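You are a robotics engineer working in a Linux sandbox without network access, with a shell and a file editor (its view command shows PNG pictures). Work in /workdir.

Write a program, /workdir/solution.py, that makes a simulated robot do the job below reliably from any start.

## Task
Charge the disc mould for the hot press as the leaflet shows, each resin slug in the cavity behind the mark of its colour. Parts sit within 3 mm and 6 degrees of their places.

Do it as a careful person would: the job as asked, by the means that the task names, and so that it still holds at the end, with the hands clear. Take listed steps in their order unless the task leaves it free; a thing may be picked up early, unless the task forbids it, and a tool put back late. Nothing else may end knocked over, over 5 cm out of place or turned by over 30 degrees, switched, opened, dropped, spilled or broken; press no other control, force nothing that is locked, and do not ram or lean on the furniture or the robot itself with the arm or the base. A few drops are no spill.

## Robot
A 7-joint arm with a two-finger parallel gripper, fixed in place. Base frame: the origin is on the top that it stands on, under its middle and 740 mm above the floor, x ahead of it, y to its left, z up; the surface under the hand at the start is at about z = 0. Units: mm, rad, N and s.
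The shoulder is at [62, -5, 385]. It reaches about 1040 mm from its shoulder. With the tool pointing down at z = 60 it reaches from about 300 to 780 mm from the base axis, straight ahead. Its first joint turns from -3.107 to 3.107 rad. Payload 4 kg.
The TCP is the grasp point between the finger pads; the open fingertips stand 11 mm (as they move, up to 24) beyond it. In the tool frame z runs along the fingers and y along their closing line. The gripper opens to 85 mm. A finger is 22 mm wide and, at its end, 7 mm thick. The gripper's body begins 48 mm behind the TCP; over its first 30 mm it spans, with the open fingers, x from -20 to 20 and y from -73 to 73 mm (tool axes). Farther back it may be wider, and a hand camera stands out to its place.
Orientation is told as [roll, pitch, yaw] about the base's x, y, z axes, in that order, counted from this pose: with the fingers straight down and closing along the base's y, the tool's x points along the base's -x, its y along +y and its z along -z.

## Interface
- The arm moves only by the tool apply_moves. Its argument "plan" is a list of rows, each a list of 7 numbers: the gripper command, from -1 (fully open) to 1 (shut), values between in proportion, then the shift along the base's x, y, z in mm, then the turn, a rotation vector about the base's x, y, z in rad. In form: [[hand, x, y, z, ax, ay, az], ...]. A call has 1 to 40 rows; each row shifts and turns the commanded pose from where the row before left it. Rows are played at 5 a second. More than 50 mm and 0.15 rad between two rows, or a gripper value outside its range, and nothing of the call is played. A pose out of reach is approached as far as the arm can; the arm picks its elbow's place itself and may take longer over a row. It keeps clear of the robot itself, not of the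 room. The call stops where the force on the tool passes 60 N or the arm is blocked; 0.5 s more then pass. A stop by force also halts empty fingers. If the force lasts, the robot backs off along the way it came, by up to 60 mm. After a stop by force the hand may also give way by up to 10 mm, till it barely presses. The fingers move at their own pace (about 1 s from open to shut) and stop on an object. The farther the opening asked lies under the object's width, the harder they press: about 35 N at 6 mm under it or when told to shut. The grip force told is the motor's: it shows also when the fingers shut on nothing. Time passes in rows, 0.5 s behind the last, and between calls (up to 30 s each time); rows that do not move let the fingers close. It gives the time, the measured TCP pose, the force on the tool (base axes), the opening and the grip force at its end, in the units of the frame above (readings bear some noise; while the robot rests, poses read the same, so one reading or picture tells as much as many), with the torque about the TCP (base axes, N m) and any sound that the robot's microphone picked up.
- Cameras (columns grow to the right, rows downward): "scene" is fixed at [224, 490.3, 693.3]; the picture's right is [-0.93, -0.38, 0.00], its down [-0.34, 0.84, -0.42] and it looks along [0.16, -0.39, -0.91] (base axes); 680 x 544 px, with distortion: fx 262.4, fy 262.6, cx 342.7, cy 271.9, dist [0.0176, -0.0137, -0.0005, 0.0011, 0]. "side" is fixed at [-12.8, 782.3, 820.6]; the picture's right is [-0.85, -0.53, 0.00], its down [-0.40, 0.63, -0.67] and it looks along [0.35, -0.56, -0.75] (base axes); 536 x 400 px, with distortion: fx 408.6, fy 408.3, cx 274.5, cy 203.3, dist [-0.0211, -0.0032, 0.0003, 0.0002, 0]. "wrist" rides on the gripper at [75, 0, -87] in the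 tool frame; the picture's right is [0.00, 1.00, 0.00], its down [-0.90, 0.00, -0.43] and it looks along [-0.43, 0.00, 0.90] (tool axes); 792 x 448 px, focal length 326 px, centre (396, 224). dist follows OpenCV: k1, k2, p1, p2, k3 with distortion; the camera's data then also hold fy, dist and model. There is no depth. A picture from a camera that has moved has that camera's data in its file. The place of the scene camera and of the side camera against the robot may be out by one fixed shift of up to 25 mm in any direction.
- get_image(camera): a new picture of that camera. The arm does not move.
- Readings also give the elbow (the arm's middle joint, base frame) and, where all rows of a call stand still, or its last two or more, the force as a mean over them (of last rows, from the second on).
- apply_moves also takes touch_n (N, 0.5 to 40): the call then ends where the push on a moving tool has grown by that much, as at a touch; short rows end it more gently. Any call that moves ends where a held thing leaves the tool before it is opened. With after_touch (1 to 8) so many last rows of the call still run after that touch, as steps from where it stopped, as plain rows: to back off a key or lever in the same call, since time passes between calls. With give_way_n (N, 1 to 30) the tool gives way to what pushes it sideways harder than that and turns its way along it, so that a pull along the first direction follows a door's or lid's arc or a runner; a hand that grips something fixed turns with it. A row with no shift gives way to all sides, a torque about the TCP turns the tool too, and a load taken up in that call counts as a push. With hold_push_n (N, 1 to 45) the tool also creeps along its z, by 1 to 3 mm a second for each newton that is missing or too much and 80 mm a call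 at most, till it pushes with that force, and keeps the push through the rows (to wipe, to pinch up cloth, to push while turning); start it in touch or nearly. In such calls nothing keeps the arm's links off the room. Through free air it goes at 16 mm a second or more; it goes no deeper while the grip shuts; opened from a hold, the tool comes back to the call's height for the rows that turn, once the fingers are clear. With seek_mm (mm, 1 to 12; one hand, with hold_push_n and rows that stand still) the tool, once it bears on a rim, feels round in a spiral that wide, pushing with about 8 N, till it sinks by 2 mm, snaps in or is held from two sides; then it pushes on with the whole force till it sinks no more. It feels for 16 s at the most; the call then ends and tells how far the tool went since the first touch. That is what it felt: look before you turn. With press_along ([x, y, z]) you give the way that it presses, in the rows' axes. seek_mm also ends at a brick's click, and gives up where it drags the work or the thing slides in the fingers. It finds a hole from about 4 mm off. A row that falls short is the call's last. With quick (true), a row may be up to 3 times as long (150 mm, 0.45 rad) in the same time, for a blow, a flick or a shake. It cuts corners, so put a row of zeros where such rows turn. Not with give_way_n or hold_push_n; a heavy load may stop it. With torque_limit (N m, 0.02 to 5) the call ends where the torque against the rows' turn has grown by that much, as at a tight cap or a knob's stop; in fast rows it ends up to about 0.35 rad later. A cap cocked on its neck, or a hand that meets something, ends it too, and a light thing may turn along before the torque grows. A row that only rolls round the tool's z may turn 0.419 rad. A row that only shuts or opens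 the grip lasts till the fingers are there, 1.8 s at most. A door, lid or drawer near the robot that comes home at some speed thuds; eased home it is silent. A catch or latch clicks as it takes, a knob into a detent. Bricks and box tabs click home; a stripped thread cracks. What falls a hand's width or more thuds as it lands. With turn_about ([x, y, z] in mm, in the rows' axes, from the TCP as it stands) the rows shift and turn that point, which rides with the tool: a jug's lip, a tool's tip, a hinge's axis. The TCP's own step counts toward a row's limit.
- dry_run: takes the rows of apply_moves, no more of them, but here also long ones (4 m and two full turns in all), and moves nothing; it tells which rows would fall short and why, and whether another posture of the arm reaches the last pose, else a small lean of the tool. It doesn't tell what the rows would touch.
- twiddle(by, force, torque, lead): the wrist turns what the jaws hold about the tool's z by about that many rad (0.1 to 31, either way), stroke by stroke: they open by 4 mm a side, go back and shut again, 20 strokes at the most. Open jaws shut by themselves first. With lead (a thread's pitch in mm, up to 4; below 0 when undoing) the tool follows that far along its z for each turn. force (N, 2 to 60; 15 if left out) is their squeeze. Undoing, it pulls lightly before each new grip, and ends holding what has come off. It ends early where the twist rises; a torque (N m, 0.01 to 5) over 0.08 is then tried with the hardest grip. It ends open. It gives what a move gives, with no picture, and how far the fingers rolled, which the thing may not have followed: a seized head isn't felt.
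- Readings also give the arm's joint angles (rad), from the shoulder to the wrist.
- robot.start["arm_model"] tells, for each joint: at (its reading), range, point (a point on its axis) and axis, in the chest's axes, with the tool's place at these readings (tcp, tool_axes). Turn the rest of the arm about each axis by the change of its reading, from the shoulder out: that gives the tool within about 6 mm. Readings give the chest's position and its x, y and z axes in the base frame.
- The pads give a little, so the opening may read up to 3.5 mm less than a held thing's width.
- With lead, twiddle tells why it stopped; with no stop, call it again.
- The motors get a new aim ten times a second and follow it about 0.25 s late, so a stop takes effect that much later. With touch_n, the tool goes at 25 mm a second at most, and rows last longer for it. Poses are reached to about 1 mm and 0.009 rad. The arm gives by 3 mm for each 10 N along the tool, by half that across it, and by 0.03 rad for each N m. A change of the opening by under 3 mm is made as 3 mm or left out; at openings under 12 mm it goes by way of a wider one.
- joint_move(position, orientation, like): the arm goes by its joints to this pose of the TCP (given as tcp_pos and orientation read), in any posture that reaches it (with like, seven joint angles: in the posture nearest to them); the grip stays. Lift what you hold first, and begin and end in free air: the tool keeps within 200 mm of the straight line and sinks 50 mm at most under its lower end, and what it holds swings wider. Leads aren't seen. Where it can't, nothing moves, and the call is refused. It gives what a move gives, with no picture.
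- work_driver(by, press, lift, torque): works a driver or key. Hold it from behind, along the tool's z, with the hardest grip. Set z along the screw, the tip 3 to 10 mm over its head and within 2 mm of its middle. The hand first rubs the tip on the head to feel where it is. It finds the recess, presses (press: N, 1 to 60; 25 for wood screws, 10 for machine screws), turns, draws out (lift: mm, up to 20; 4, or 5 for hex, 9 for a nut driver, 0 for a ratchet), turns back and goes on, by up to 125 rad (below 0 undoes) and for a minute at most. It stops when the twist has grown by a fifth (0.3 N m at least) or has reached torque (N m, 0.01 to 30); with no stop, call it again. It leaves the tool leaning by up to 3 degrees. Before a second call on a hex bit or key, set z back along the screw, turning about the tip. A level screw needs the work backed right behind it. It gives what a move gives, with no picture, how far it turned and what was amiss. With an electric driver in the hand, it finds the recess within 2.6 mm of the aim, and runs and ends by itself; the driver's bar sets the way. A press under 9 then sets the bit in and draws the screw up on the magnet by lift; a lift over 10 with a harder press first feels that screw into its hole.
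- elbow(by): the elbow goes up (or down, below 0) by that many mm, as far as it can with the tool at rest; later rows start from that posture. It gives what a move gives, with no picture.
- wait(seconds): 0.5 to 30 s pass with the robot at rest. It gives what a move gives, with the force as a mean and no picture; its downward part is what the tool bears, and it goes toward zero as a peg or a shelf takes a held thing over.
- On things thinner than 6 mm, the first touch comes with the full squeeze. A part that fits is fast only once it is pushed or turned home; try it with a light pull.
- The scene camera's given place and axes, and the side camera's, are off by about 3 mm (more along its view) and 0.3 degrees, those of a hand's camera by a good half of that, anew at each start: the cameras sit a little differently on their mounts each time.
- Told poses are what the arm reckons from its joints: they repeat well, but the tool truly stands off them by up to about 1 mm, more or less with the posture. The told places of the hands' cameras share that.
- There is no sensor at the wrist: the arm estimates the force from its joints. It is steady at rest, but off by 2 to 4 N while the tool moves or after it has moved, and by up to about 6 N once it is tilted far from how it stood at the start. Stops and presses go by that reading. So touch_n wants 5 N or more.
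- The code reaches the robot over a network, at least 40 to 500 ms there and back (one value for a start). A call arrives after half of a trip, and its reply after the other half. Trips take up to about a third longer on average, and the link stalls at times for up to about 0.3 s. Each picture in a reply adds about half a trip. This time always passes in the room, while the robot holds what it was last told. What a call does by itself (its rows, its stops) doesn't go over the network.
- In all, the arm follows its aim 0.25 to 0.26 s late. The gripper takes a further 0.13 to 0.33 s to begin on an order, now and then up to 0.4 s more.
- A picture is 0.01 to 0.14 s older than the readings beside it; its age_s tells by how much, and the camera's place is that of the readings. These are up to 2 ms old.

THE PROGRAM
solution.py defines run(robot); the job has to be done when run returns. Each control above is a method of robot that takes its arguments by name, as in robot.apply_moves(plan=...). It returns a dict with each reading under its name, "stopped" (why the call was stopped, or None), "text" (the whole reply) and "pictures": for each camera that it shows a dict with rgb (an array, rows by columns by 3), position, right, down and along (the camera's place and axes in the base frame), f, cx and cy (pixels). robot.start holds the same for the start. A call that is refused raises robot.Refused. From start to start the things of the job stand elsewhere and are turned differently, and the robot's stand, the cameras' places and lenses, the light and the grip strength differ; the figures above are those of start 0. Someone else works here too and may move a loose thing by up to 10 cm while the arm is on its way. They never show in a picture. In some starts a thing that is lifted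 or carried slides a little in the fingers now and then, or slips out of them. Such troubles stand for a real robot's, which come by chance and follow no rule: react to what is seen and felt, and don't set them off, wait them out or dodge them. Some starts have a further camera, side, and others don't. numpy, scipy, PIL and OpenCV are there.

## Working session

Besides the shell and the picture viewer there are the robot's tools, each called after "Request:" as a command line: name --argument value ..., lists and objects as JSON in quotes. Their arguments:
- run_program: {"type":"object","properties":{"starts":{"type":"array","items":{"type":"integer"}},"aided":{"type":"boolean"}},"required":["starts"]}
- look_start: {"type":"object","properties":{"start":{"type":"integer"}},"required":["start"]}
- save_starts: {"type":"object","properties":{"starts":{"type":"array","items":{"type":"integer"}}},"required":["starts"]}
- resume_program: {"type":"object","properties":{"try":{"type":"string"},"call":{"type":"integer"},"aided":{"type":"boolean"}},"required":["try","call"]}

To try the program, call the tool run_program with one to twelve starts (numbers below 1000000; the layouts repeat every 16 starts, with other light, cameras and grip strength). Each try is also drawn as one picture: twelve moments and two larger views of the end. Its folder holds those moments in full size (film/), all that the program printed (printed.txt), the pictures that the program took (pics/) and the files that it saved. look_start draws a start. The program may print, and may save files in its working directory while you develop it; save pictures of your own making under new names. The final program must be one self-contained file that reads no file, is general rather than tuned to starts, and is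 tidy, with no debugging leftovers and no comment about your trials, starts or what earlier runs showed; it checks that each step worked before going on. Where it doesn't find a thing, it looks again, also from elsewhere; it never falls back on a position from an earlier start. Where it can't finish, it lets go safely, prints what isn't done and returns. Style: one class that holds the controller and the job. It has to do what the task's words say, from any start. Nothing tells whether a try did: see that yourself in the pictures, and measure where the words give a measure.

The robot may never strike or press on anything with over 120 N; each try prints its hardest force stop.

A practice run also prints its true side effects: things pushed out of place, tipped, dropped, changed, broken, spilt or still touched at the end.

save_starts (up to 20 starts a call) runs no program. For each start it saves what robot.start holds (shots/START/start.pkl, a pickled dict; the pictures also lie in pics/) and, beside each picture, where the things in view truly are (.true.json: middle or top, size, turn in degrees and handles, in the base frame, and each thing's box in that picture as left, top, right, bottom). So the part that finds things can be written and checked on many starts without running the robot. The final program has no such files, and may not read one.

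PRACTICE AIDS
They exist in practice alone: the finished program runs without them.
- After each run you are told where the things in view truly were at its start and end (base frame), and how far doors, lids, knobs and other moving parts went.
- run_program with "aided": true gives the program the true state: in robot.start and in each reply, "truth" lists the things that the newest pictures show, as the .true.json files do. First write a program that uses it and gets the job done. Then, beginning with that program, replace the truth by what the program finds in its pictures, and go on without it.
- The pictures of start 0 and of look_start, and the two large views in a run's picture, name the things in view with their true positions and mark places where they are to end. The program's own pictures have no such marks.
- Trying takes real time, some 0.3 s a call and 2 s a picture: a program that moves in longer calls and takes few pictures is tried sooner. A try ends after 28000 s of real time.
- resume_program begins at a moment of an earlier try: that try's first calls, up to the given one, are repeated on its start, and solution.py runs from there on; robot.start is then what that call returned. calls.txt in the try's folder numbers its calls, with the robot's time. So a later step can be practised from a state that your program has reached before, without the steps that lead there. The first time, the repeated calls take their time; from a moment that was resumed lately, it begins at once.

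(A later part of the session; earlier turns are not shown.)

```bash
cd /workdir; grep -v " - " runs/010_start32/log.txt | cut -c1-190 | head -50
```

```text
  10.3 #2 swing [0.42 0.22 0.000 1.83 0.000 1.09 -0.42] [0.43 0.22 0.026 1.83 -0.003 1.09 -0.41] None
  41.6 #28 searched [slug0@[307.5 448.2 16.0] y0.0 t0.0 slug1@[307.4 581.1 15.8] y0.0 t0.0 slug2@[307.7 382.2 16.1] y-0.0 t0.0 slug3@[320.5 529.6 15.9] y0.0 t0.0 punch0@[379.8 514.4 22.9] y-
  74.3 #34 located liner@[219.4 -97.3 21.0] y104.5 t0.4
  74.3 #35 plan liner True 8.17 T[-6.12 0.000 14.7] tilt -24 [-0.86 298.0 35.7 0.18 0.38 -0.45] [0.89 428.2 34.7 -0.26 0.33 0.68]
  81.0 #39 approach liner@[219.0 -96.2 21.0] y104.5 t0.1 0.96
  83.4 #42 approach liner@[219.3 -97.1 21.0] y104.5 t0.5 0.94
  89.0 #45 gripped 49.9 32.6 [0.14 -0.067 -0.34 0.004 -0.001 0.000] [-1.40 1.00 0.80]
  90.2 #46 stopped stopped in row 4: the held thing left the tool; the commanded pose is now the measured one [220.7 -103.1 91.3] [-1.10 0.80 -1.30]
  90.2 #46 LOST liner@[219.2 -97.1 76.9] y104.5 t0.5 38.4
  99.1 #54 searched liner@[219.2 -97.1 21.5] y104.4 t0.3
  99.1 #54 located liner@[219.2 -97.1 21.5] y104.4 t0.3
  99.1 #55 plan liner True 8.66 T[-33.8 0.000 14.3] tilt -16 [-0.85 283.7 35.8 0.13 0.25 -0.47] [0.87 418.3 34.3 -0.18 0.21 0.70]
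 111.2 #59 approach liner@[218.9 -97.2 21.3] y104.4 t0.6 0.96
 113.8 #62 approach liner@[218.8 -97.0 21.4] y104.4 t0.6 0.96
 118.9 #65 gripped 49.9 33.0 [0.14 -0.004 0.070 0.000 0.000 -0.006] [-1.60 -0.20 0.60]
 129.3 #69 in hand liner@[328.2 202.5 114.6] y-90.2 t0.3 [0.82 -0.50 -0.074 -0.001 0.004 0.006] 0.92
 129.3 #69 mould [0.38 1.28 -0.54 -0.000 -0.000 0.001] [[24.7] 36]
 131.9 #72 in hand liner@[259.1 201.9 114.2] y-90.1 t0.2 [0.23 -0.12 0.46 0.003 -0.005 -0.003] 0.90
 131.9 #72 mould [-0.45 -0.44 0.50 0.000 -0.000 -0.003] [[54.1] 74]
 135.4 #76 in hand liner@[329.5 203.3 101.7] y-90.2 t0.4 [-0.064 -0.15 -0.45 -0.005 0.006 0.003] 0.90
 135.4 #76 mould [0.93 0.38 -0.45 -0.000 -0.000 0.010] [[55.1] 69]
 135.4 #76 align [0.88 0.56 -1.08 -0.003 0.006 0.020] [0.80 1.40 -0.90]
 137.5 #79 in hand liner@[330.6 204.0 100.6] y-89.2 t0.3 [-0.15 0.083 0.12 -0.001 -0.000 0.000] 0.92
 137.5 #79 mould [-0.42 0.57 0.29 0.000 0.000 -0.003] [[52.4] 70]
 137.5 #79 align [-0.29 0.88 0.79 0.003 0.002 -0.005] [0.60 0.90 -1.80]
 139.6 #82 in hand liner@[330.5 205.4 101.4] y-89.2 t0.3 [-0.014 0.10 0.082 -0.000 -0.000 0.000] 0.92
 139.6 #82 mould [0.51 0.81 -0.23 -0.000 -0.000 0.002] [[55.3] 70]
 139.6 #82 align [0.71 1.13 -0.50 0.003 0.002 -0.001] [1.60 0.50 -1.40]
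 141.6 #85 in hand liner@[330.9 206.0 100.8] y-89.2 t0.2 [0.14 0.059 -0.057 -0.002 -0.000 0.001] 0.94
 141.6 #85 mould [-0.85 0.67 0.092 -0.000 -0.000 -0.005] [[44.4] 57]
 141.6 #85 align [-1.21 1.94 0.067 -0.004 -0.002 -0.011] [2.20 0.60 -0.50]
 144.0 #87 stopped stopped in row 4: the force on the tool changed by as much as was asked; the commanded pose now lies on the row's line, as far along as the tool got [329.6 241.6 107.7] [-
 144.0 #87 lowered 9.03 64.8 [0.006 0.66 73.8 -0.001 -0.004 0.002] [-0.10 0.50 3.90] [-0.27 -0.050 -0.070]
 146.7 #91 in hand liner@[329.0 207.6 101.6] y-90.3 t0.7 [-0.25 0.19 -0.42 0.000 0.007 0.000] 0.90
 146.7 #91 mould [0.14 0.75 0.12 0.000 -0.000 -0.003] [[41.1] 61]
 146.7 #91 align [0.60 1.96 -0.81 -0.013 -0.004 0.001] [-0.80 1.70 -2.00]
 148.8 #94 in hand liner@[329.6 209.1 100.8] y-90.2 t0.2 [0.016 -0.23 0.16 0.004 -0.005 -0.001] 0.89
 148.8 #94 mould [-0.21 0.30 -0.033 -0.000 -0.000 0.003] [[46.7] 70]
 148.8 #94 align [-0.63 0.83 0.45 0.002 -0.005 0.006] [-0.50 1.30 -1.50]
 150.8 #97 in hand liner@[329.1 209.6 101.2] y-89.7 t0.5 [0.12 -0.100 0.25 -0.001 -0.000 0.002] 0.90
 150.8 #97 mould [0.16 1.22 -0.089 -0.000 -0.000 -0.003] [[37.9] 50]
 150.8 #97 align [0.86 2.72 0.043 0.005 0.003 -0.009] [0.000 2.20 -0.90]
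 152.9 #100 in hand liner@[330.3 211.8 101.3] y-90.2 t0.4 [-0.24 0.15 0.19 0.004 -0.003 -0.003] 0.88
 152.9 #100 mould [0.60 0.78 0.15 -0.000 -0.000 0.012] [[33.7] 50]
 152.9 #100 align [-0.31 2.13 0.25 0.006 -0.002 0.023] [-0.40 2.90 -2.20]
 155.4 #102 stopped stopped in row 5: the force on the tool changed by as much as was asked; the commanded pose now lies on the row's line, as far along as the tool got [330.2 247.5 107.7] [
 155.4 #102 lowered 8.69 64.8 [-0.094 0.071 73.5 0.001 0.002 -0.000] [-0.30 1.50 1.40] [-0.30 -0.43 -0.23]
 158.3 #106 in hand liner@[329.9 213.9 101.6] y-88.8 t0.1 [0.048 -0.23 0.024 -0.001 0.000 -0.000] 0.91
 158.3 #106 mould [-0.62 1.06 -0.41 -0.000 0.000 -0.008] [[37.4] 63]
 158.3 #106 align [0.15 2.24 -1.16 -0.003 -0.002 -0.015] [-1.60 1.00 -1.70]
```

View /workdir/runs/010_start32/film.png

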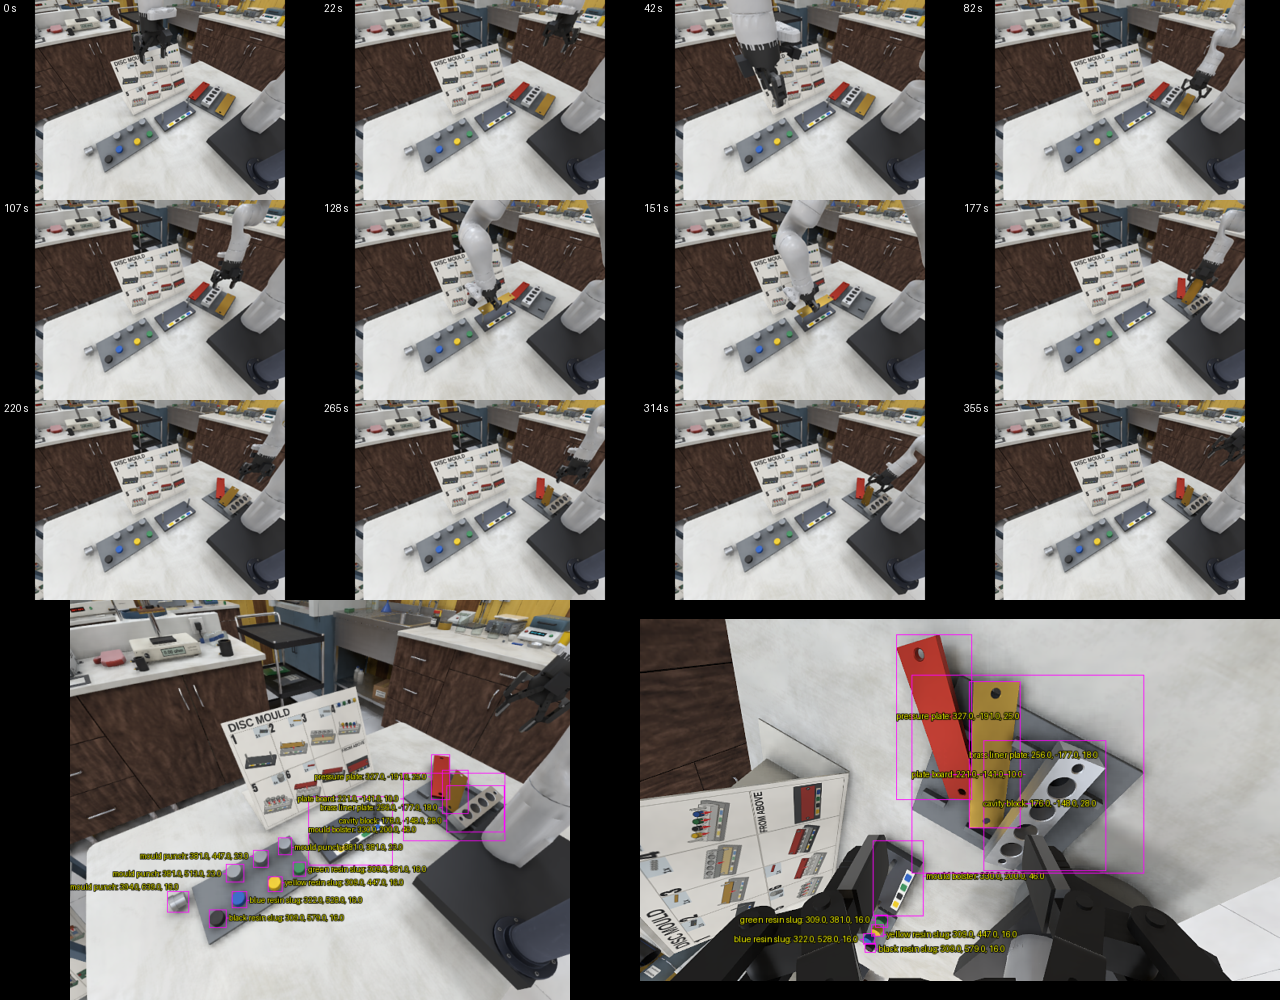

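```bash
cd /workdir; grep -v " - " runs/010_start32/log.txt | cut -c1-250 | sed -n '51,$p' | grep -v -E "in hand|align|mould" | head -20; sed -n 110,125p runs/010_start32/calls.txt | tr '\n' ';'; for s in 33 34 41; do echo == $s; grep -v " - " runs/010_start$s/log.txt | grep -E "LOST|GONE|poor|PUT|no |not near|plan .* False|set down|missed|unwind|dry|Trace|Error" | cut -c1-200 | head -24; done
```

```text
 166.5 #114 stopped stopped in row 12: the force on the tool changed by as much as was asked; the commanded pose now lies on the row's line, as far along as the tool got [333.0 252.4 85.2] [-0.30 1.50 -0.50]
 166.5 #114 lowered 9.20 42.1 [0.75 -0.28 51.3 -0.004 -0.003 -0.006] [-0.30 1.50 -0.50] [-0.37 -0.24 0.000]
 169.7 #118 no room
 169.7 #118 PUT BACK liner@[330.5 220.4 92.4] y-89.2 t25.2
 178.8 #120 stopped stopped in row 4: the held thing left the tool; the commanded pose is now the measured one [226.7 -129.4 62.2] [-0.90 0.70 0.20]
 178.8 #120 LOST liner@[218.5 -98.2 39.3] y104.9 t25.4 25.3
 187.9 #128 GONE block@[303.5 -74.3 33.7] y104.4 t0.2 [[15.8] 416] [0.82 0.63 0.67]
 187.9 #128 GONE plate@[387.1 -52.3 25.6] y104.2 t0.1 [[0.41] 75] [1.03 1.03 1.02]
 187.9 #128 searched liner@[247.2 -173.6 23.9] y101.2 t8.6
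 187.9 #128 searched block LOST
 187.9 #128 searched plate LOST
 187.9 #128 located liner@[247.2 -173.6 23.9] y101.2 t8.6
 210.7 #134 searched block@[174.8 -148.9 29.7] y90.8 t12.5
 210.7 #134 searched plate@[326.4 -190.8 24.5] y127.0 t7.0
 210.7 #134 located liner@[246.9 -173.8 23.4] y101.1 t8.3
 210.7 #135 plan liner True 10.6 T[-78.8 0.000 14.3] tilt -16 [-1.09 375.8 40.1 0.20 0.20 -0.26] [0.96 474.2 33.7 -0.16 0.23 0.59]
 224.4 #139 approach liner@[247.1 -173.5 23.7] y101.1 t7.3 0.97
 226.9 #142 approach liner@[247.1 -173.4 23.7] y101.1 t7.6 0.97
 232.0 #145 gripped 49.9 32.8 [-0.54 -0.20 0.15 -0.003 -0.000 0.004] [-1.30 -0.90 -0.20]
 235.4 #147 stopped stopped in row 6: the held thing left the tool; the commanded pose is now the measured one [316.4 -207.1 126.9] [-3.40 0.40 -0.20]
110 161.3 s apply_moves;111 162.4 s wait;112 162.5 s get_image;113 163.4 s apply_moves;114 166.5 s apply_moves;115 167.8 s apply_moves;116 168.7 s apply_moves;117 169.7 s wait;118 169.8 s get_image;119 177.2 s apply_moves;120 178.8 s apply_moves;121 180.8 s apply_moves;122 182.4 s apply_moves;123 184.4 s apply_moves;124 185.5 s wait;125 185.6 s get_image;== 33
 156.0 #97 poor in hand 0.36
 231.5 #164 GONE punch1@[330.4 513.8 23.0] y0.0 t0.0 [[29.9] 43] [0.38 0.40 0.42]
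 304.2 #229 GONE punch1@[470.6 510.6 45.0] y-180.0 t180.0 [[10.4] 90] [0.84 0.87 0.91]
 469.1 #373 plan punch False 6.87 T[15.3 0.000 10.0] tilt 90 [1.11 665.2 32.9 0.063 -0.13 0.46] [1.49 413.2 32.4 0.010 -0.12 0.083]
 492.4 #390 set down punch3@[94.6 441.2 16.1] y91.8 t83.1 [0.33 -0.23 0.11 -0.002 -0.002 -0.005]
 501.4 #400 plan punch False 7.00 T[9.86 0.000 21.7] tilt 40 [1.52 671.7 29.0 -0.033 0.74 0.044] [1.39 325.4 36.7 -0.053 -0.70 -0.076]
 514.3 #411 LOST punch3@[94.5 441.3 100.6] y89.3 t82.5 0.000
 686.5 #562 searched plate LOST
 686.5 #562 not near plate LOST
 744.9 #593 no plan plate@[265.6 217.1 47.5] y89.4 t4.5
 750.2 #599 no plan plate@[265.7 217.5 48.3] y90.1 t4.5
 755.1 #605 no plan plate@[265.6 217.5 47.8] y90.3 t6.3
 760.3 #611 no plan plate@[265.3 217.2 47.2] y90.2 t6.7
 765.0 #617 no plan plate@[265.2 217.1 47.7] y90.1 t5.9
 769.7 #623 no plan plate@[265.6 216.9 48.7] y90.1 t7.4
 774.2 #629 no plan plate@[265.8 216.9 50.0] y90.3 t9.4
 778.8 #635 no plan plate@[265.4 216.9 49.2] y90.2 t9.7
 783.3 #641 no plan plate@[265.5 216.1 49.8] y90.0 t11.6
 787.8 #647 no plan plate@[265.6 216.0 50.0] y90.1 t11.8
 792.6 #653 no plan plate@[265.7 215.8 50.5] y90.3 t12.0
== 34
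  96.7 #49 poor in hand 0.34
 113.7 #65 poor in hand 0.035
 116.2 #68 poor in hand 0.015
 116.2 #68 no room
 116.2 #68 PUT BACK liner@[329.4 199.1 101.1] y-90.7 t11.7
 117.9 #69 LOST liner@[339.6 152.0 100.7] y-104.3 t14.6 29.1
 151.0 #94 LOST liner@[359.5 194.7 19.8] y70.4 t0.6 0.000
 184.9 #117 poor in hand 0.43
 187.6 #120 poor in hand -0.099
 190.3 #121 LOST liner@[331.7 198.8 152.9] y89.0 t0.4 25.2
 550.4 #424 poor in hand 0.48
 599.7 #462 no room
 599.7 #462 PUT BACK punch2@[330.5 180.8 73.7] y-66.4 t1.7
 612.4 #465 set down punch2@[507.7 672.1 18.1] y-133.9 t9.3 [1.12 -0.29 -0.20 0.000 0.000 -0.000]
 675.3 #517 GONE punch3@[369.1 626.8 15.0] y0.0 t0.0 [[-12.0] 77] [0.68 0.68 0.68]
 699.1 #537 LOST punch3@[477.6 442.5 112.9] y-162.2 t10.8 0.000
 713.1 #551 no plan punch3@[439.3 369.0 15.0] y-180.0 t180.0
 718.3 #557 no plan punch3@[439.4 369.1 15.0] y-180.0 t180.0
 723.4 #563 no plan punch3@[439.6 368.6 15.0] y-180.0 t180.0
 728.8 #569 no plan punch3@[439.5 368.6 15.0] y-180.0 t180.0
 734.0 #575 no plan punch3@[439.4 368.6 15.0] y-180.0 t180.0
 739.1 #581 no plan punch3@[439.6 369.0 15.0] y-180.0 t180.0
 744.6 #587 no plan punch3@[439.3 369.0 15.0] y-180.0 t180.0
 750.1 #593 no plan punch3@[439.2 368.7 15.0] y-180.0 t180.0
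== 41
 256.1 #154 unwind [0.83 0.93 -0.50 1.40 0.50 0.94 -0.26]
 269.4 #165 GONE punch0@[331.7 412.4 23.0] y0.0 t0.0 [[30.4] 50] [0.35 0.37 0.38]
 269.4 #165 searched [slug1@[264.2 517.4 15.9] y93.0 t30.0 slug2@[259.0 278.8 16.0] y0.0 t0.0 slug3@[259.1 412.4 15.9] y0.0 t0.0 punch LOST punch1@[331.2 346.5 23.0] y-0.4 t0.0 punch2@[331.4 478.4 23.
 274.4 #168 searched [slug1@[264.3 516.7 14.7] y93.0 t30.2 slug2@[258.9 278.3 16.0] y0.0 t0.0 slug3@[258.9 411.7 15.9] y0.0 t0.0 punch LOST punch1@[331.2 346.5 23.0] y-0.4 t0.0 punch2@[331.5 478.4 23.
 319.1 #195 searched [slug2@[258.9 281.1 16.0] y0.1 t0.0 slug3@[258.8 413.4 15.9] y0.0 t0.0 punch LOST punch1@[331.2 347.6 23.0] y-0.4 t0.0 punch2@[331.5 478.4 23.0] y0.0 t0.0 punch3@[455.2 361.4 15.0
 328.1 #200 searched [slug2@[259.1 281.1 16.0] y0.1 t0.0 slug3@[258.8 413.4 15.9] y0.0 t0.0 punch LOST punch1@[331.7 347.4 23.0] y-0.4 t0.0 punch2@[331.5 478.4 23.0] y0.0 t0.0 punch3@[455.2 361.4 15.0
 334.2 #203 searched [slug2@[259.2 281.1 15.9] y-0.6 t0.0 slug3@[258.8 413.4 15.9] y0.0 t0.0 punch LOST punch1@[331.8 347.2 23.0] y-0.4 t0.0 punch2@[331.5 478.4 23.0] y0.0 t0.0 punch3@[455.2 361.4 15.
 605.5 #397 poor in hand 0.59
 628.3 #412 unwind [-0.13 0.59 0.46 2.11 -0.49 0.56 0.34]
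```

```bash
cd /workdir; ls runs/010_start32/film; python - <<'EOF'
import cv2,glob,numpy as np
fs=sorted(glob.glob('runs/010_start32/film/*.png'))
ims=[cv2.imread(f) for f in fs]; print([i.shape for i in ims][:12])
ws=sorted(glob.glob('runs/010_start32/pics/*_wrist.png')); print([w[-13:-10] for w in ws])
cv2.imwrite('/tmp/a.png',np.hstack([cv2.resize(ims[i][100:400,250:640],None,fx=2,fy=2) for i in (6,7)]))
EOF
```

```text
00_0s.png
01_22s.png
02_42s.png
03_82s.png
04_107s.png
05_128s.png
06_151s.png
07_177s.png
08_220s.png
09_265s.png
10_314s.png
11_355s.png
[(400, 640, 3), (400, 640, 3), (400, 640, 3), (400, 640, 3), (400, 640, 3), (400, 640, 3), (400, 640, 3), (400, 640, 3), (400, 640, 3), (400, 640, 3), (400, 640, 3), (400, 640, 3)]
['000', '005', '008', '012', '016', '019', '023', '026', '030', '034', '038', '041', '047', '051', '062', '065', '071', '075', '084', '087', '092', '095', '098', '101', '108', '111', '115', '118', '124', '128', '131', '138', '146', '150', '154', '157', '163', '166', '177', '180', '184', '187', '190', '193', '196', '199', '203', '206', '209', '212', '215', '219', '222', '225', '228', '231', '236', '241', '244', '249', '252', '259', '262', '267', '270', '277', '280', '285', '288']
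```

View /tmp/a.png

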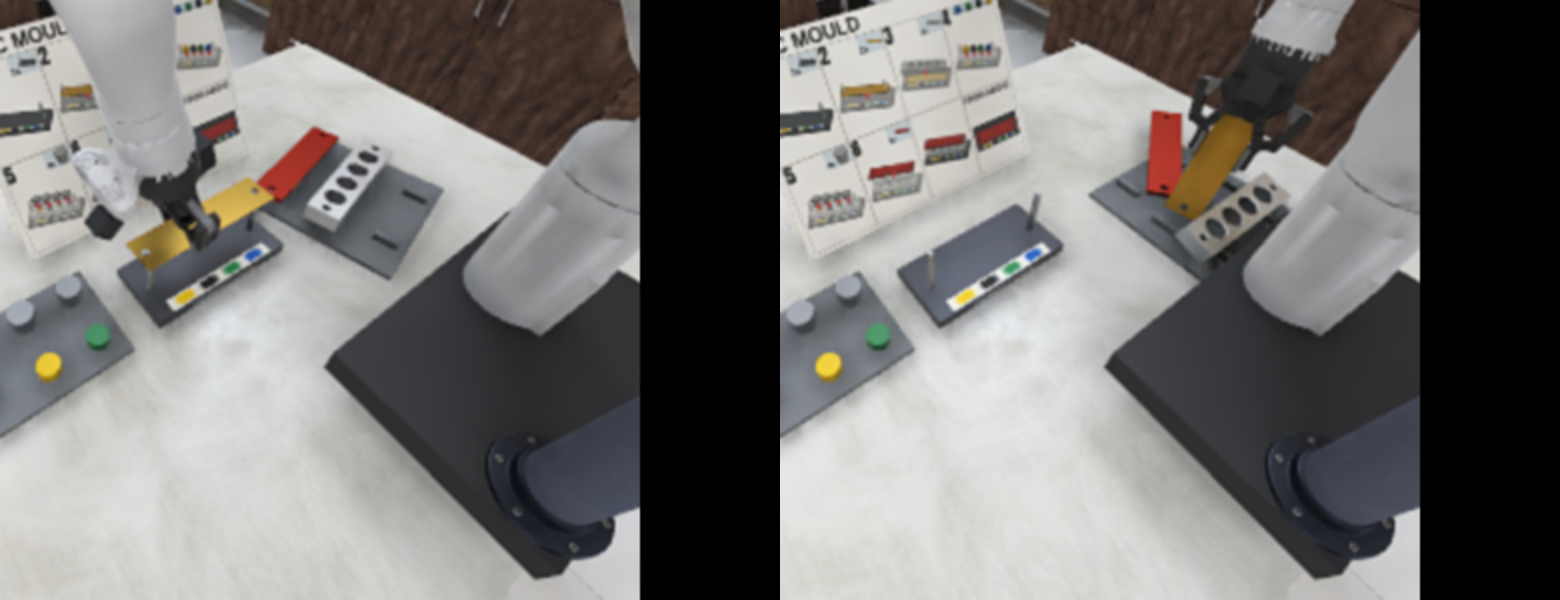

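```bash
cd /workdir; grep -v " - " runs/010_start34/log.txt | cut -c1-170 | sed -n '3,62p' | grep -v -E "approach|located" | sed 's/stopped in row/row/; s/the force on the tool changed by as much as was asked; the commanded pose now lies on the row.s line, as far along as the tool got/TOUCH/'; grep -v " - " runs/010_start33/log.txt | grep -A3 "poor" | cut -c1-170
```

```text
  72.3 #35 plan liner True 8.07 T[-6.12 0.000 14.7] tilt -24 [-0.94 276.2 36.1 0.21 0.36 -0.52] [0.89 427.4 34.8 -0.27 0.33 0.68]
  85.9 #45 gripped 49.9 23.6 [0.42 -0.66 0.70 0.002 -0.003 0.000] [1.30 0.40 2.50]
  96.7 #49 poor in hand 0.34
  96.7 #49 in hand liner@[330.1 197.1 108.6] y-90.2 t3.2 [1.67 -0.30 5.84 0.000 0.056 0.001] 0.83
  96.7 #49 mould [0.000 0.000 0.000 0.000 0.000 0.000] [[0.000] 0]
  99.5 #52 in hand liner@[260.2 197.6 108.5] y-90.2 t3.1 [0.49 -0.014 -0.27 0.003 -0.002 -0.002] 0.87
  99.5 #52 mould [-0.52 0.61 -0.066 0.000 0.000 0.001] [[41.2] 43]
 103.1 #56 in hand liner@[328.8 199.3 100.8] y-89.8 t0.2 [-1.12 -0.14 0.95 -0.001 0.002 0.003] 0.82
 103.1 #56 mould [0.000 0.000 0.000 0.000 0.000 0.000] [[0.000] 0]
 103.1 #56 align [-0.074 1.18 0.77 0.002 0.001 -0.001] [0.80 -0.20 -0.50]
 105.2 #59 in hand liner@[328.8 200.5 101.8] y-89.9 t0.2 [-0.010 0.097 -0.29 -0.001 0.000 -0.000] 0.84
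 105.2 #59 mould [0.000 0.000 0.000 0.000 0.000 0.000] [[0.000] 0]
 105.2 #59 align [-0.047 -0.034 -0.19 0.002 0.002 -0.001] [0.000 -2.00 -1.40]
 110.0 #61 stopped row 16: TOUCH [
 110.0 #61 lowered 2.86 34.2 [1.25 -2.17 37.1 -0.002 -0.002 -0.004] [1.60 -2.70 3.30] [0.36 0.000 0.15]
 113.7 #65 poor in hand 0.035
 113.7 #65 in hand liner@[326.4 198.3 96.2] y-89.3 t15.1 [3.22 -0.68 2.12 -0.027 0.27 0.005] 0.57
 113.7 #65 mould [1.35 -2.25 -0.68 -0.000 0.000 -0.001] [[20.1] 29]
 113.7 #65 align [5.65 3.79 1.08 -0.26 0.023 -0.010] [4.20 -10.1 -5.70]
 116.2 #68 poor in hand 0.015
 116.2 #68 in hand liner@[329.4 199.1 101.1] y-90.7 t11.7 [-0.79 0.30 -0.17 -0.005 0.20 0.006] 0.51
 116.2 #68 mould [-0.68 0.44 -1.22 0.001 -0.001 0.012] [[72.5] 159]
 116.2 #68 align [0.039 1.76 -6.61 -0.20 -0.000 0.036] [-0.10 -5.30 -0.60]
 116.2 #68 no room
 116.2 #68 PUT BACK liner@[329.4 199.1 101.1] y-90.7 t11.7
 117.9 #69 stopped row 4: the held thing left the tool; the commanded pose is now the measured one [343.2 164.8 122.2] [2.10 0.000 1.30]
 117.9 #69 LOST liner@[339.6 152.0 100.7] y-104.3 t14.6 29.1
 127.2 #77 searched liner@[359.4 194.6 19.5] y70.5 t0.3
 137.7 #84 plan liner True 13.5 T[0.000 0.000 20.1] tilt -0 [0.57 359.7 39.7 0.005 0.008 0.66] [0.63 333.5 36.2 -0.002 -0.003 0.96]
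 151.0 #94 gripped 0.000 13.9 [1.47 0.64 4.84 0.002 -0.005 -0.001] [0.10 -1.40 14.0]
 151.0 #94 LOST liner@[359.5 194.7 19.8] y70.4 t0.6 0.000
 161.4 #102 searched liner@[357.2 195.4 19.5] y72.3 t0.5
 161.4 #103 plan liner True 14.1 T[-2.87 0.000 21.4] tilt -8 [0.65 395.1 40.9 -0.078 0.12 0.61] [0.74 361.7 37.5 -0.11 0.089 0.86]
 180.8 #113 gripped 49.9 23.3 [0.31 0.038 0.72 0.005 -0.000 -0.007] [0.20 -1.80 6.10]
 184.9 #117 poor in hand 0.43
 184.9 #117 in hand liner@[329.9 197.1 108.1] y91.3 t10.5 [0.85 0.095 1.68 0.001 0.19 0.005] 0.85
 184.9 #117 mould [0.52 0.010 0.10 -0.000 -0.000 -0.004] [[12.2] 13]
 187.6 #120 poor in hand -0.099
 187.6 #120 in hand liner@[260.0 197.3 104.3] y91.5 t32.0 [2.00 0.29 3.60 0.000 0.38 -0.000] 0.86
 187.6 #120 mould [0.18 0.53 0.39 0.000 0.001 -0.015] [[45.3] 55]
 190.3 #121 stopped row 10: the held thing left the tool; the commanded pose is now the measured one [331.9 214.5 175.8] [1.50 -0.80 2.10]
 190.3 #121 LOST liner@[331.7 198.8 152.9] y89.0 t0.4 25.2
 200.2 #129 searched liner@[304.2 261.2 19.7] y111.0 t1.1
 209.4 #136 plan liner True 7.76 T[-62.0 0.000 12.1] tilt -0 [0.97 385.9 31.5 -0.013 -0.009 0.96] [0.76 376.3 29.2 -0.001 -0.001 0.79]
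 224.4 #146 gripped 49.9 23.5 [-0.016 0.018 0.17 0.002 0.002 -0.001] [-0.70 0.30 -0.40]
 229.3 #150 in hand liner@[331.6 200.2 113.9] y89.5 t1.2 [2.15 0.10 -2.00 0.002 0.023 -0.005] 0.96
 156.0 #97 poor in hand 0.36
 156.0 #97 in hand block@[280.6 200.5 120.3] y-89.1 t0.2 [2.46 -0.85 4.53 0.001 0.001 0.004] 0.90
 156.0 #97 mould [0.000 0.000 0.000 0.000 0.000 0.000] [[0.000] 0]
 158.7 #100 in hand block@[210.7 198.8 120.1] y-89.1 t0.1 [0.10 -0.21 -0.055 -0.003 0.000 0.001] 0.90
```

```bash
cd /workdir; f(){ grep -v " - " runs/010_start$1/log.txt | awk -v a=$2 -v b=$3 '$1>=a && $1<=b' | sed 's/stopped in row/row/; s/the force on the tool changed by as much as was asked; the commanded pose now lies on the row.s line, as far along as the tool got/TOUCH/' | cut -c1-165; echo; }; f 33 501 516; f 33 670 745;  f 34 550 552; f 34 590 600; f 34 660 700 | grep -v searched
```

```text
 501.4 #399 located punch3@[94.2 441.5 16.4] y89.4 t82.5
 501.4 #400 plan punch False 7.00 T[9.86 0.000 21.7] tilt 40 [1.52 671.7 29.0 -0.033 0.74 0.044] [1.39 325.4 36.7 -0.053 -0.70 -0.076]
 506.0 #404 approach punch3@[94.3 441.2 16.4] y89.4 t82.2 0.73
 508.4 #407 approach punch3@[94.4 441.4 16.7] y89.3 t82.5 0.74
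 512.6 #410 gripped 33.1 41.8 [-0.13 -0.30 0.13 0.003 0.007 -0.003] [0.40 -0.70 1.70]
 514.3 #411 stopped row 6: the held thing left the tool; the commanded pose is now the measured one [94.6 461.3 113.4] [0.000 -0.10 -0.30]
 514.3 #411 LOST punch3@[94.5 441.3 100.6] y89.3 t82.5 0.000

 670.6 #548 in hand plate@[278.5 202.0 108.3] y89.4 t0.4 [-1.04 -0.018 0.37 0.001 -0.000 -0.001] 0.99
 670.6 #548 mould [0.000 0.000 0.000 0.000 0.000 0.000] [[0.000] 0]
 670.6 #548 align [0.17 1.00 0.18 -0.003 0.000 0.003] [0.000 1.50 -3.30]
 672.6 #551 in hand plate@[278.2 203.0 108.4] y89.4 t0.4 [0.13 -0.15 0.061 0.001 -0.000 0.000] 0.99
 672.6 #551 mould [0.000 0.000 0.000 0.000 0.000 0.000] [[0.000] 0]
 672.6 #551 align [0.41 -0.011 0.077 -0.002 -0.001 0.004] [0.10 0.80 -3.40]
 676.3 #553 lowered 0.000 -2.78 [0.59 -0.69 -2.78 0.002 0.001 0.004] [0.20 -1.60 0.90] [0.23 -0.19 0.16]
 686.5 #562 mould [1.90 -0.70 -0.89 -0.000 0.000 0.006] [[109.1] 290]
 686.5 #562 seated? plate@[279.2 201.1 71.7] y-90.0 t0.4 [-1.35 -1.19 -2.18 -0.000 -0.013 0.001] 0.92 [0.88 0.27 0.22]
 686.5 #562 searched plate LOST
 686.5 #562 not near plate LOST
 722.8 #587 searched plate@[267.4 217.2 53.4] y90.1 t5.1
 744.9 #593 located plate@[265.6 217.1 47.5] y89.4 t4.5
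 744.9 #593 no plan plate@[265.6 217.1 47.5] y89.4 t4.5

 550.4 #424 poor in hand 0.48
 550.4 #424 in hand punch1@[329.6 219.3 132.8] y25.9 t1.5 [-1.14 0.27 5.26 0.002 0.026 0.000] 0.66
 550.4 #424 mould [-0.019 -0.20 -0.46 0.000 0.000 0.002] [[110.3] 121]

 596.8 #459 in hand punch2@[330.5 180.0 138.0] y-66.6 t8.2 [-0.80 1.09 -0.13 0.004 -0.019 0.002] 0.74
 596.8 #459 mould [-0.027 -0.35 0.31 -0.000 -0.000 0.000] [[96.0] 109]
 599.7 #462 in hand punch2@[330.5 180.8 73.7] y-66.4 t1.7 [1.36 0.28 -1.38 0.002 -0.030 0.001] 0.82
 599.7 #462 mould [-0.028 0.30 -0.84 0.000 0.000 -0.000] [[92.6] 105]
 599.7 #462 align [-0.23 -1.49 -3.05 0.030 0.005 -0.000] [1.60 -1.10 1.10]
 599.7 #462 no room
 599.7 #462 PUT BACK punch2@[330.5 180.8 73.7] y-66.4 t1.7

 660.4 #503 mould [-0.17 -0.070 0.25 -0.000 0.000 -0.000] [[293.4] 382]
 660.4 #503 seated? punch2@[330.1 180.2 52.9] y-89.9 t0.2 [0.21 0.054 0.85 0.005 -0.006 0.000] 0.71 [0.87 0.89 0.92]
 668.1 #509 located punch3@[370.3 626.7 15.0] y-0.0 t0.0
 668.1 #510 plan punch True 1.37 T[0.000 0.000 25.3] tilt -0 [1.11 699.5 40.3 -0.000 0.000 0.090] [0.48 305.5 77.5 0.001 0.004 0.90]
 672.7 #514 approach punch3@[369.9 626.1 15.0] y0.0 t0.0 0.72
 675.3 #517 GONE punch3@[369.1 626.8 15.0] y0.0 t0.0 [[-12.0] 77] [0.68 0.68 0.68]
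 675.3 #517 approach punch3@[443.5 660.4 15.0] y-1.3 t0.0 0.41
 682.1 #524 located punch3@[446.6 660.0 13.7] y-178.2 t12.8
 682.1 #525 plan punch True 2.96 T[2.13 0.000 25.2] tilt 8 [1.15 679.8 37.8 -0.26 -0.25 -0.64] [0.35 279.8 77.3 0.12 -0.068 1.03]
 687.3 #529 approach punch3@[445.1 659.1 13.1] y-178.1 t8.8 0.79
 689.8 #532 approach punch3@[443.4 659.4 15.1] y-178.2 t5.6 0.84
 694.4 #535 gripped 33.5 24.0 [-0.49 0.39 -0.32 0.005 0.000 -0.001] [0.50 -2.90 1.80]
 699.1 #537 stopped row 11: the held thing left the tool; the commanded pose is now the measured one [472.3 442.1 137.4] [0.60 -0.80 0.70]
 699.1 #537 LOST punch3@[477.6 442.5 112.9] y-162.2 t10.8 0.000
```

```bash
cd /workdir; grep " mould " runs/010_start33/log.txt | awk '{s+=$6; printf "%s:%.1f ", $2, s}'; echo; python - <<'EOF'
import cv2,glob,numpy as np
def pic(run,call):
    calls=[l.split() for l in open(f'runs/{run}/calls.txt')]
    k=sum(1 for c in calls if int(c[0])<=call and c[3]=='get_image')
    return cv2.imread(sorted(glob.glob(f'runs/{run}/pics/*_wrist.png'))[k])
cv2.imwrite('/tmp/a.png',np.vstack([np.hstack([pic('010_start34',52),pic('010_start34',59)]),np.hstack([pic('010_start32',72),pic('010_start34',65)])]))
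EOF
```

```text
#49:-1.1 #52:-0.3 #56:-0.8 #59:-0.3 #62:-0.6 #65:-0.6 #76:-0.3 #97:-0.3 #100:-0.3 #104:-0.3 #115:-0.0 #136:0.3 #139:0.4 #142:0.3 #153:0.5 #174:0.5 #177:0.6 #188:0.5 #209:0.6 #212:0.5 #223:0.5 #244:0.4 #247:0.2 #258:0.6 #279:0.5 #282:0.6 #293:0.5 #314:0.6 #317:0.7 #328:0.6 #349:1.3 #352:1.4 #355:1.3 #366:0.7 #387:0.7 #434:1.3 #437:1.2 #448:1.2 #469:1.2 #472:1.4 #476:1.4 #487:2.6 #535:2.6 #538:2.8 #542:2.8 #545:2.8 #548:2.8 #551:2.8 #562:1.9 
```

View /tmp/a.png

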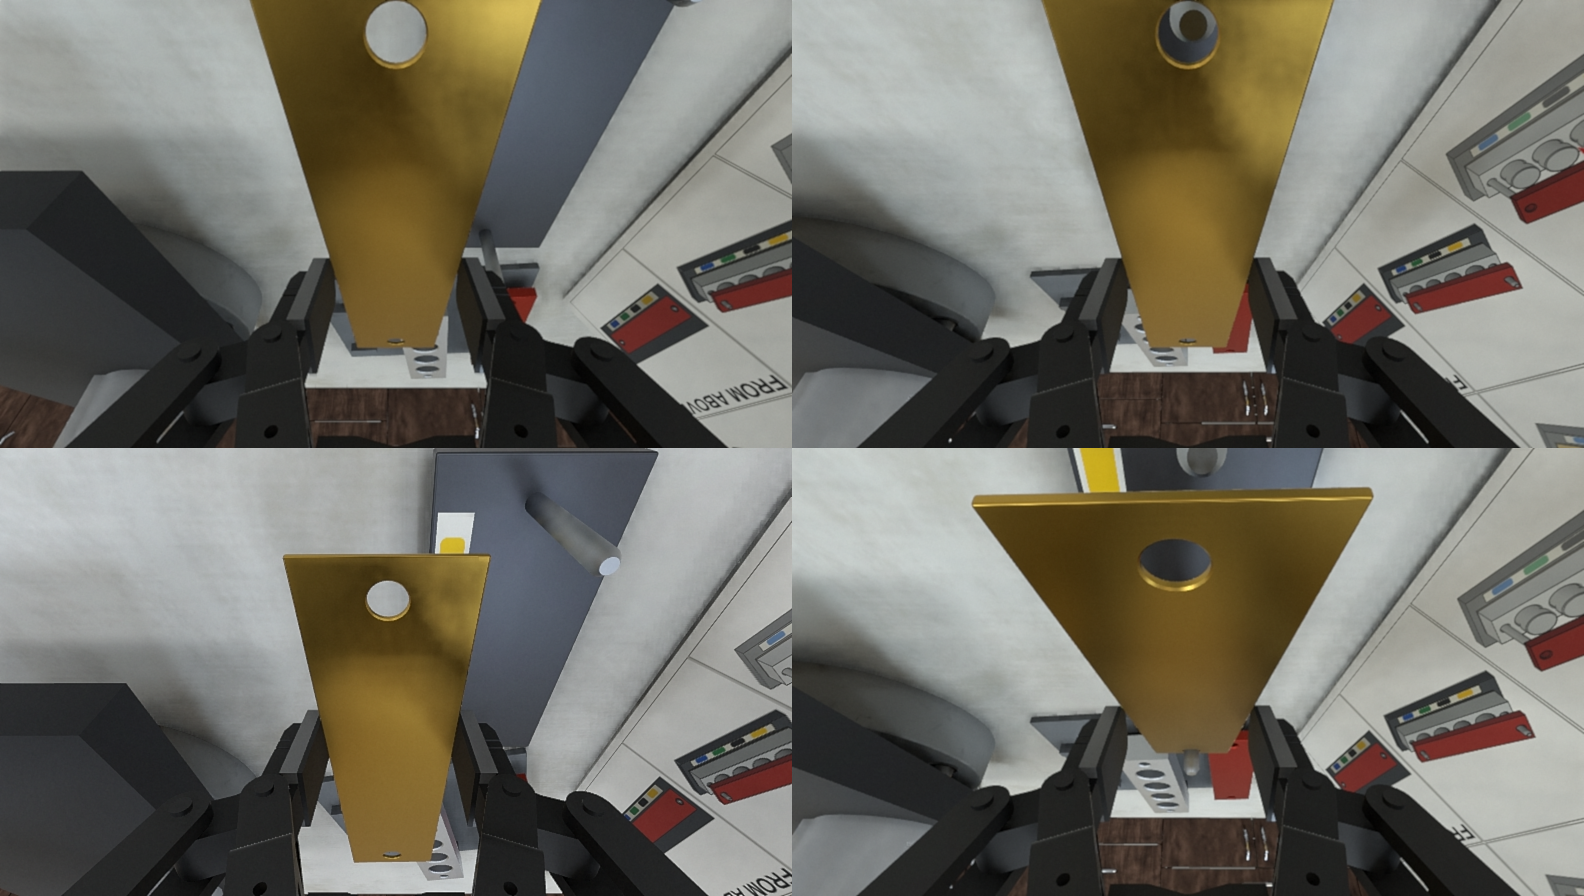

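```bash
cd /workdir; cat > solution.py <<'EOF'
import numpy as np
def run(robot):
    p0=np.array(robot.start['tcp_pos']); o0=np.array(robot.start['orientation'])
    def show(tag,r): print(tag,np.round(np.array(r['tcp_pos'])-p0,1),np.round(np.array(r['orientation'])-o0,3),r['ft_force'],r['torque'],r['clock'],r['stopped'])
    for k in range(5):
        r=robot.apply_moves(plan=[[1,0,0,-3,0,0,0]]*5,touch_n=12,give_way_n=3); show('down',r)
        if k==0: print(r['text'][:700])
    show('wait',robot.wait(seconds=0.5))
    robot.get_image(camera='wrist')
EOF
```

```text
(no output)
```

Request:
resume_program --try "010_start34" --call 59

```text
start 34: the program ran to its end; ended at 114 s after 7 calls; force stops 0; side effects: pm liner is still touched; picture: runs/011_start34/film.png
truly, at the start (base frame, mm): mould bolster middle [330.0, 200.0, 46.0], turned -90.0 degrees; brass liner plate middle [208.0, -93.0, 21.0], turned -84.0 degrees; cavity block middle [295.0, -84.0, 33.0], turned -84.0 degrees; pressure plate middle [381.0, -75.0, 25.0], turned -84.0 degrees; yellow resin slug middle [309.0, 447.0, 16.0], turned -90.0 degrees; mould punch middle [370.0, 624.0, 19.0], turned -84.0 degrees; black resin slug middle [309.0, 579.0, 16.0], turned -90.0 degrees; mould punch middle [381.0, 513.0, 23.0], turned -90.0 degrees; green resin slug middle [309.0, 381.0, 16.0], turned -90.0 degrees; mould punch middle [381.0, 447.0, 23.0], turned -90.0 degrees; blue resin slug middle [296.0, 511.0, 16.0], turned -76.0 degrees; mould punch middle [504.0, 675.0, 15.0], turned 67.0 degrees; charge board middle [345.0, 480.0, 4.0], turned -90.0 degrees
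truly, at the end (base frame, mm): mould bolster middle [330.0, 200.0, 46.0], turned -90.0 degrees; brass liner plate middle [330.0, 200.0, 47.0], turned 90.0 degrees; cavity block middle [295.0, -84.0, 33.0], turned -84.0 degrees; pressure plate middle [381.0, -75.0, 25.0], turned -84.0 degrees; yellow resin slug middle [309.0, 447.0, 16.0], turned -90.0 degrees; mould punch middle [370.0, 624.0, 19.0], turned -84.0 degrees; black resin slug middle [309.0, 579.0, 16.0], turned -90.0 degrees; mould punch middle [381.0, 513.0, 23.0], turned -90.0 degrees; green resin slug middle [309.0, 381.0, 16.0], turned -90.0 degrees; mould punch middle [381.0, 447.0, 23.0], turned -90.0 degrees; blue resin slug middle [296.0, 511.0, 16.0], turned -76.0 degrees; mould punch middle [504.0, 675.0, 15.0], turned 67.0 degrees; disc mould leaflet middle [556.0, 176.0, 133.0], turned -93.0 degrees; charge board middle [345.0, 480.0, 4.0], turned -90.0 degrees; plate board middle [295.0, -84.0, 10.0], turned -84.0 degrees
down [  0.5  -1.7 -14.7] [ 0.002 -0.003 -0.004] [2.7, -2.3, 1.9] [0.22, 0.05, -0.05] 106.9 None
clock: 106.9
tcp_pos: [329.1, 208.5, 108.0]
orientation: [0.002, -0.483, -1.569]
ft_force: [2.7, -2.3, 1.9]
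torque: [0.22, 0.05, -0.05]
grip_width: 49.9
grip_force: 23.6
joint angles: [0.771, 0.852, -0.216, 1.869, 0.559, 0.93, 0.175]
elbow: [290.1, 215.9, 662.8]
joints allow a turn about the tool's z of: [4.887, -3.491]
chest position: [-0.0, -0.2, 384.8]
chest axes: [[1.0, 0.0, 0.0], [0.0, 1.0, 0.0], [0.0, 0.0, 1.0]]
down [  0.6  -1.9 -29.9] [ 0.002 -0.003 -0.004] [2.0, -3.0, 0.4] [0.24, -0.12, 0.17] 108.5 None
down [  0.9  -2.  -44.6] [ 0.002 -0.005 -0.004] [3.7, -3.2, 0.8] [0.17, 0.14, -0.05] 110.1 None
down [  1.   -2.2 -57.8] [ 0.004 -0.005 -0.004] [3.9, -5.8, 4.9] [0.34, -0.02, 0.06] 111.7 None
down [  1.   -1.5 -60.4] [ 0.004 -0.007 -0.006] [1.7, -1.1, -7.8] [0.3, -0.04, 0.0] 112.9 stopped in row 3: the force on the tool changed by as much as was asked; the commanded pose now lies on the row's line, as far along as the tool got
wait [  1.1  -1.6 -57.7] [ 0.004 -0.005 -0.006] [0.6, -0.2, -0.7] [0.32, 0.11, -0.12] 114.0 None
```

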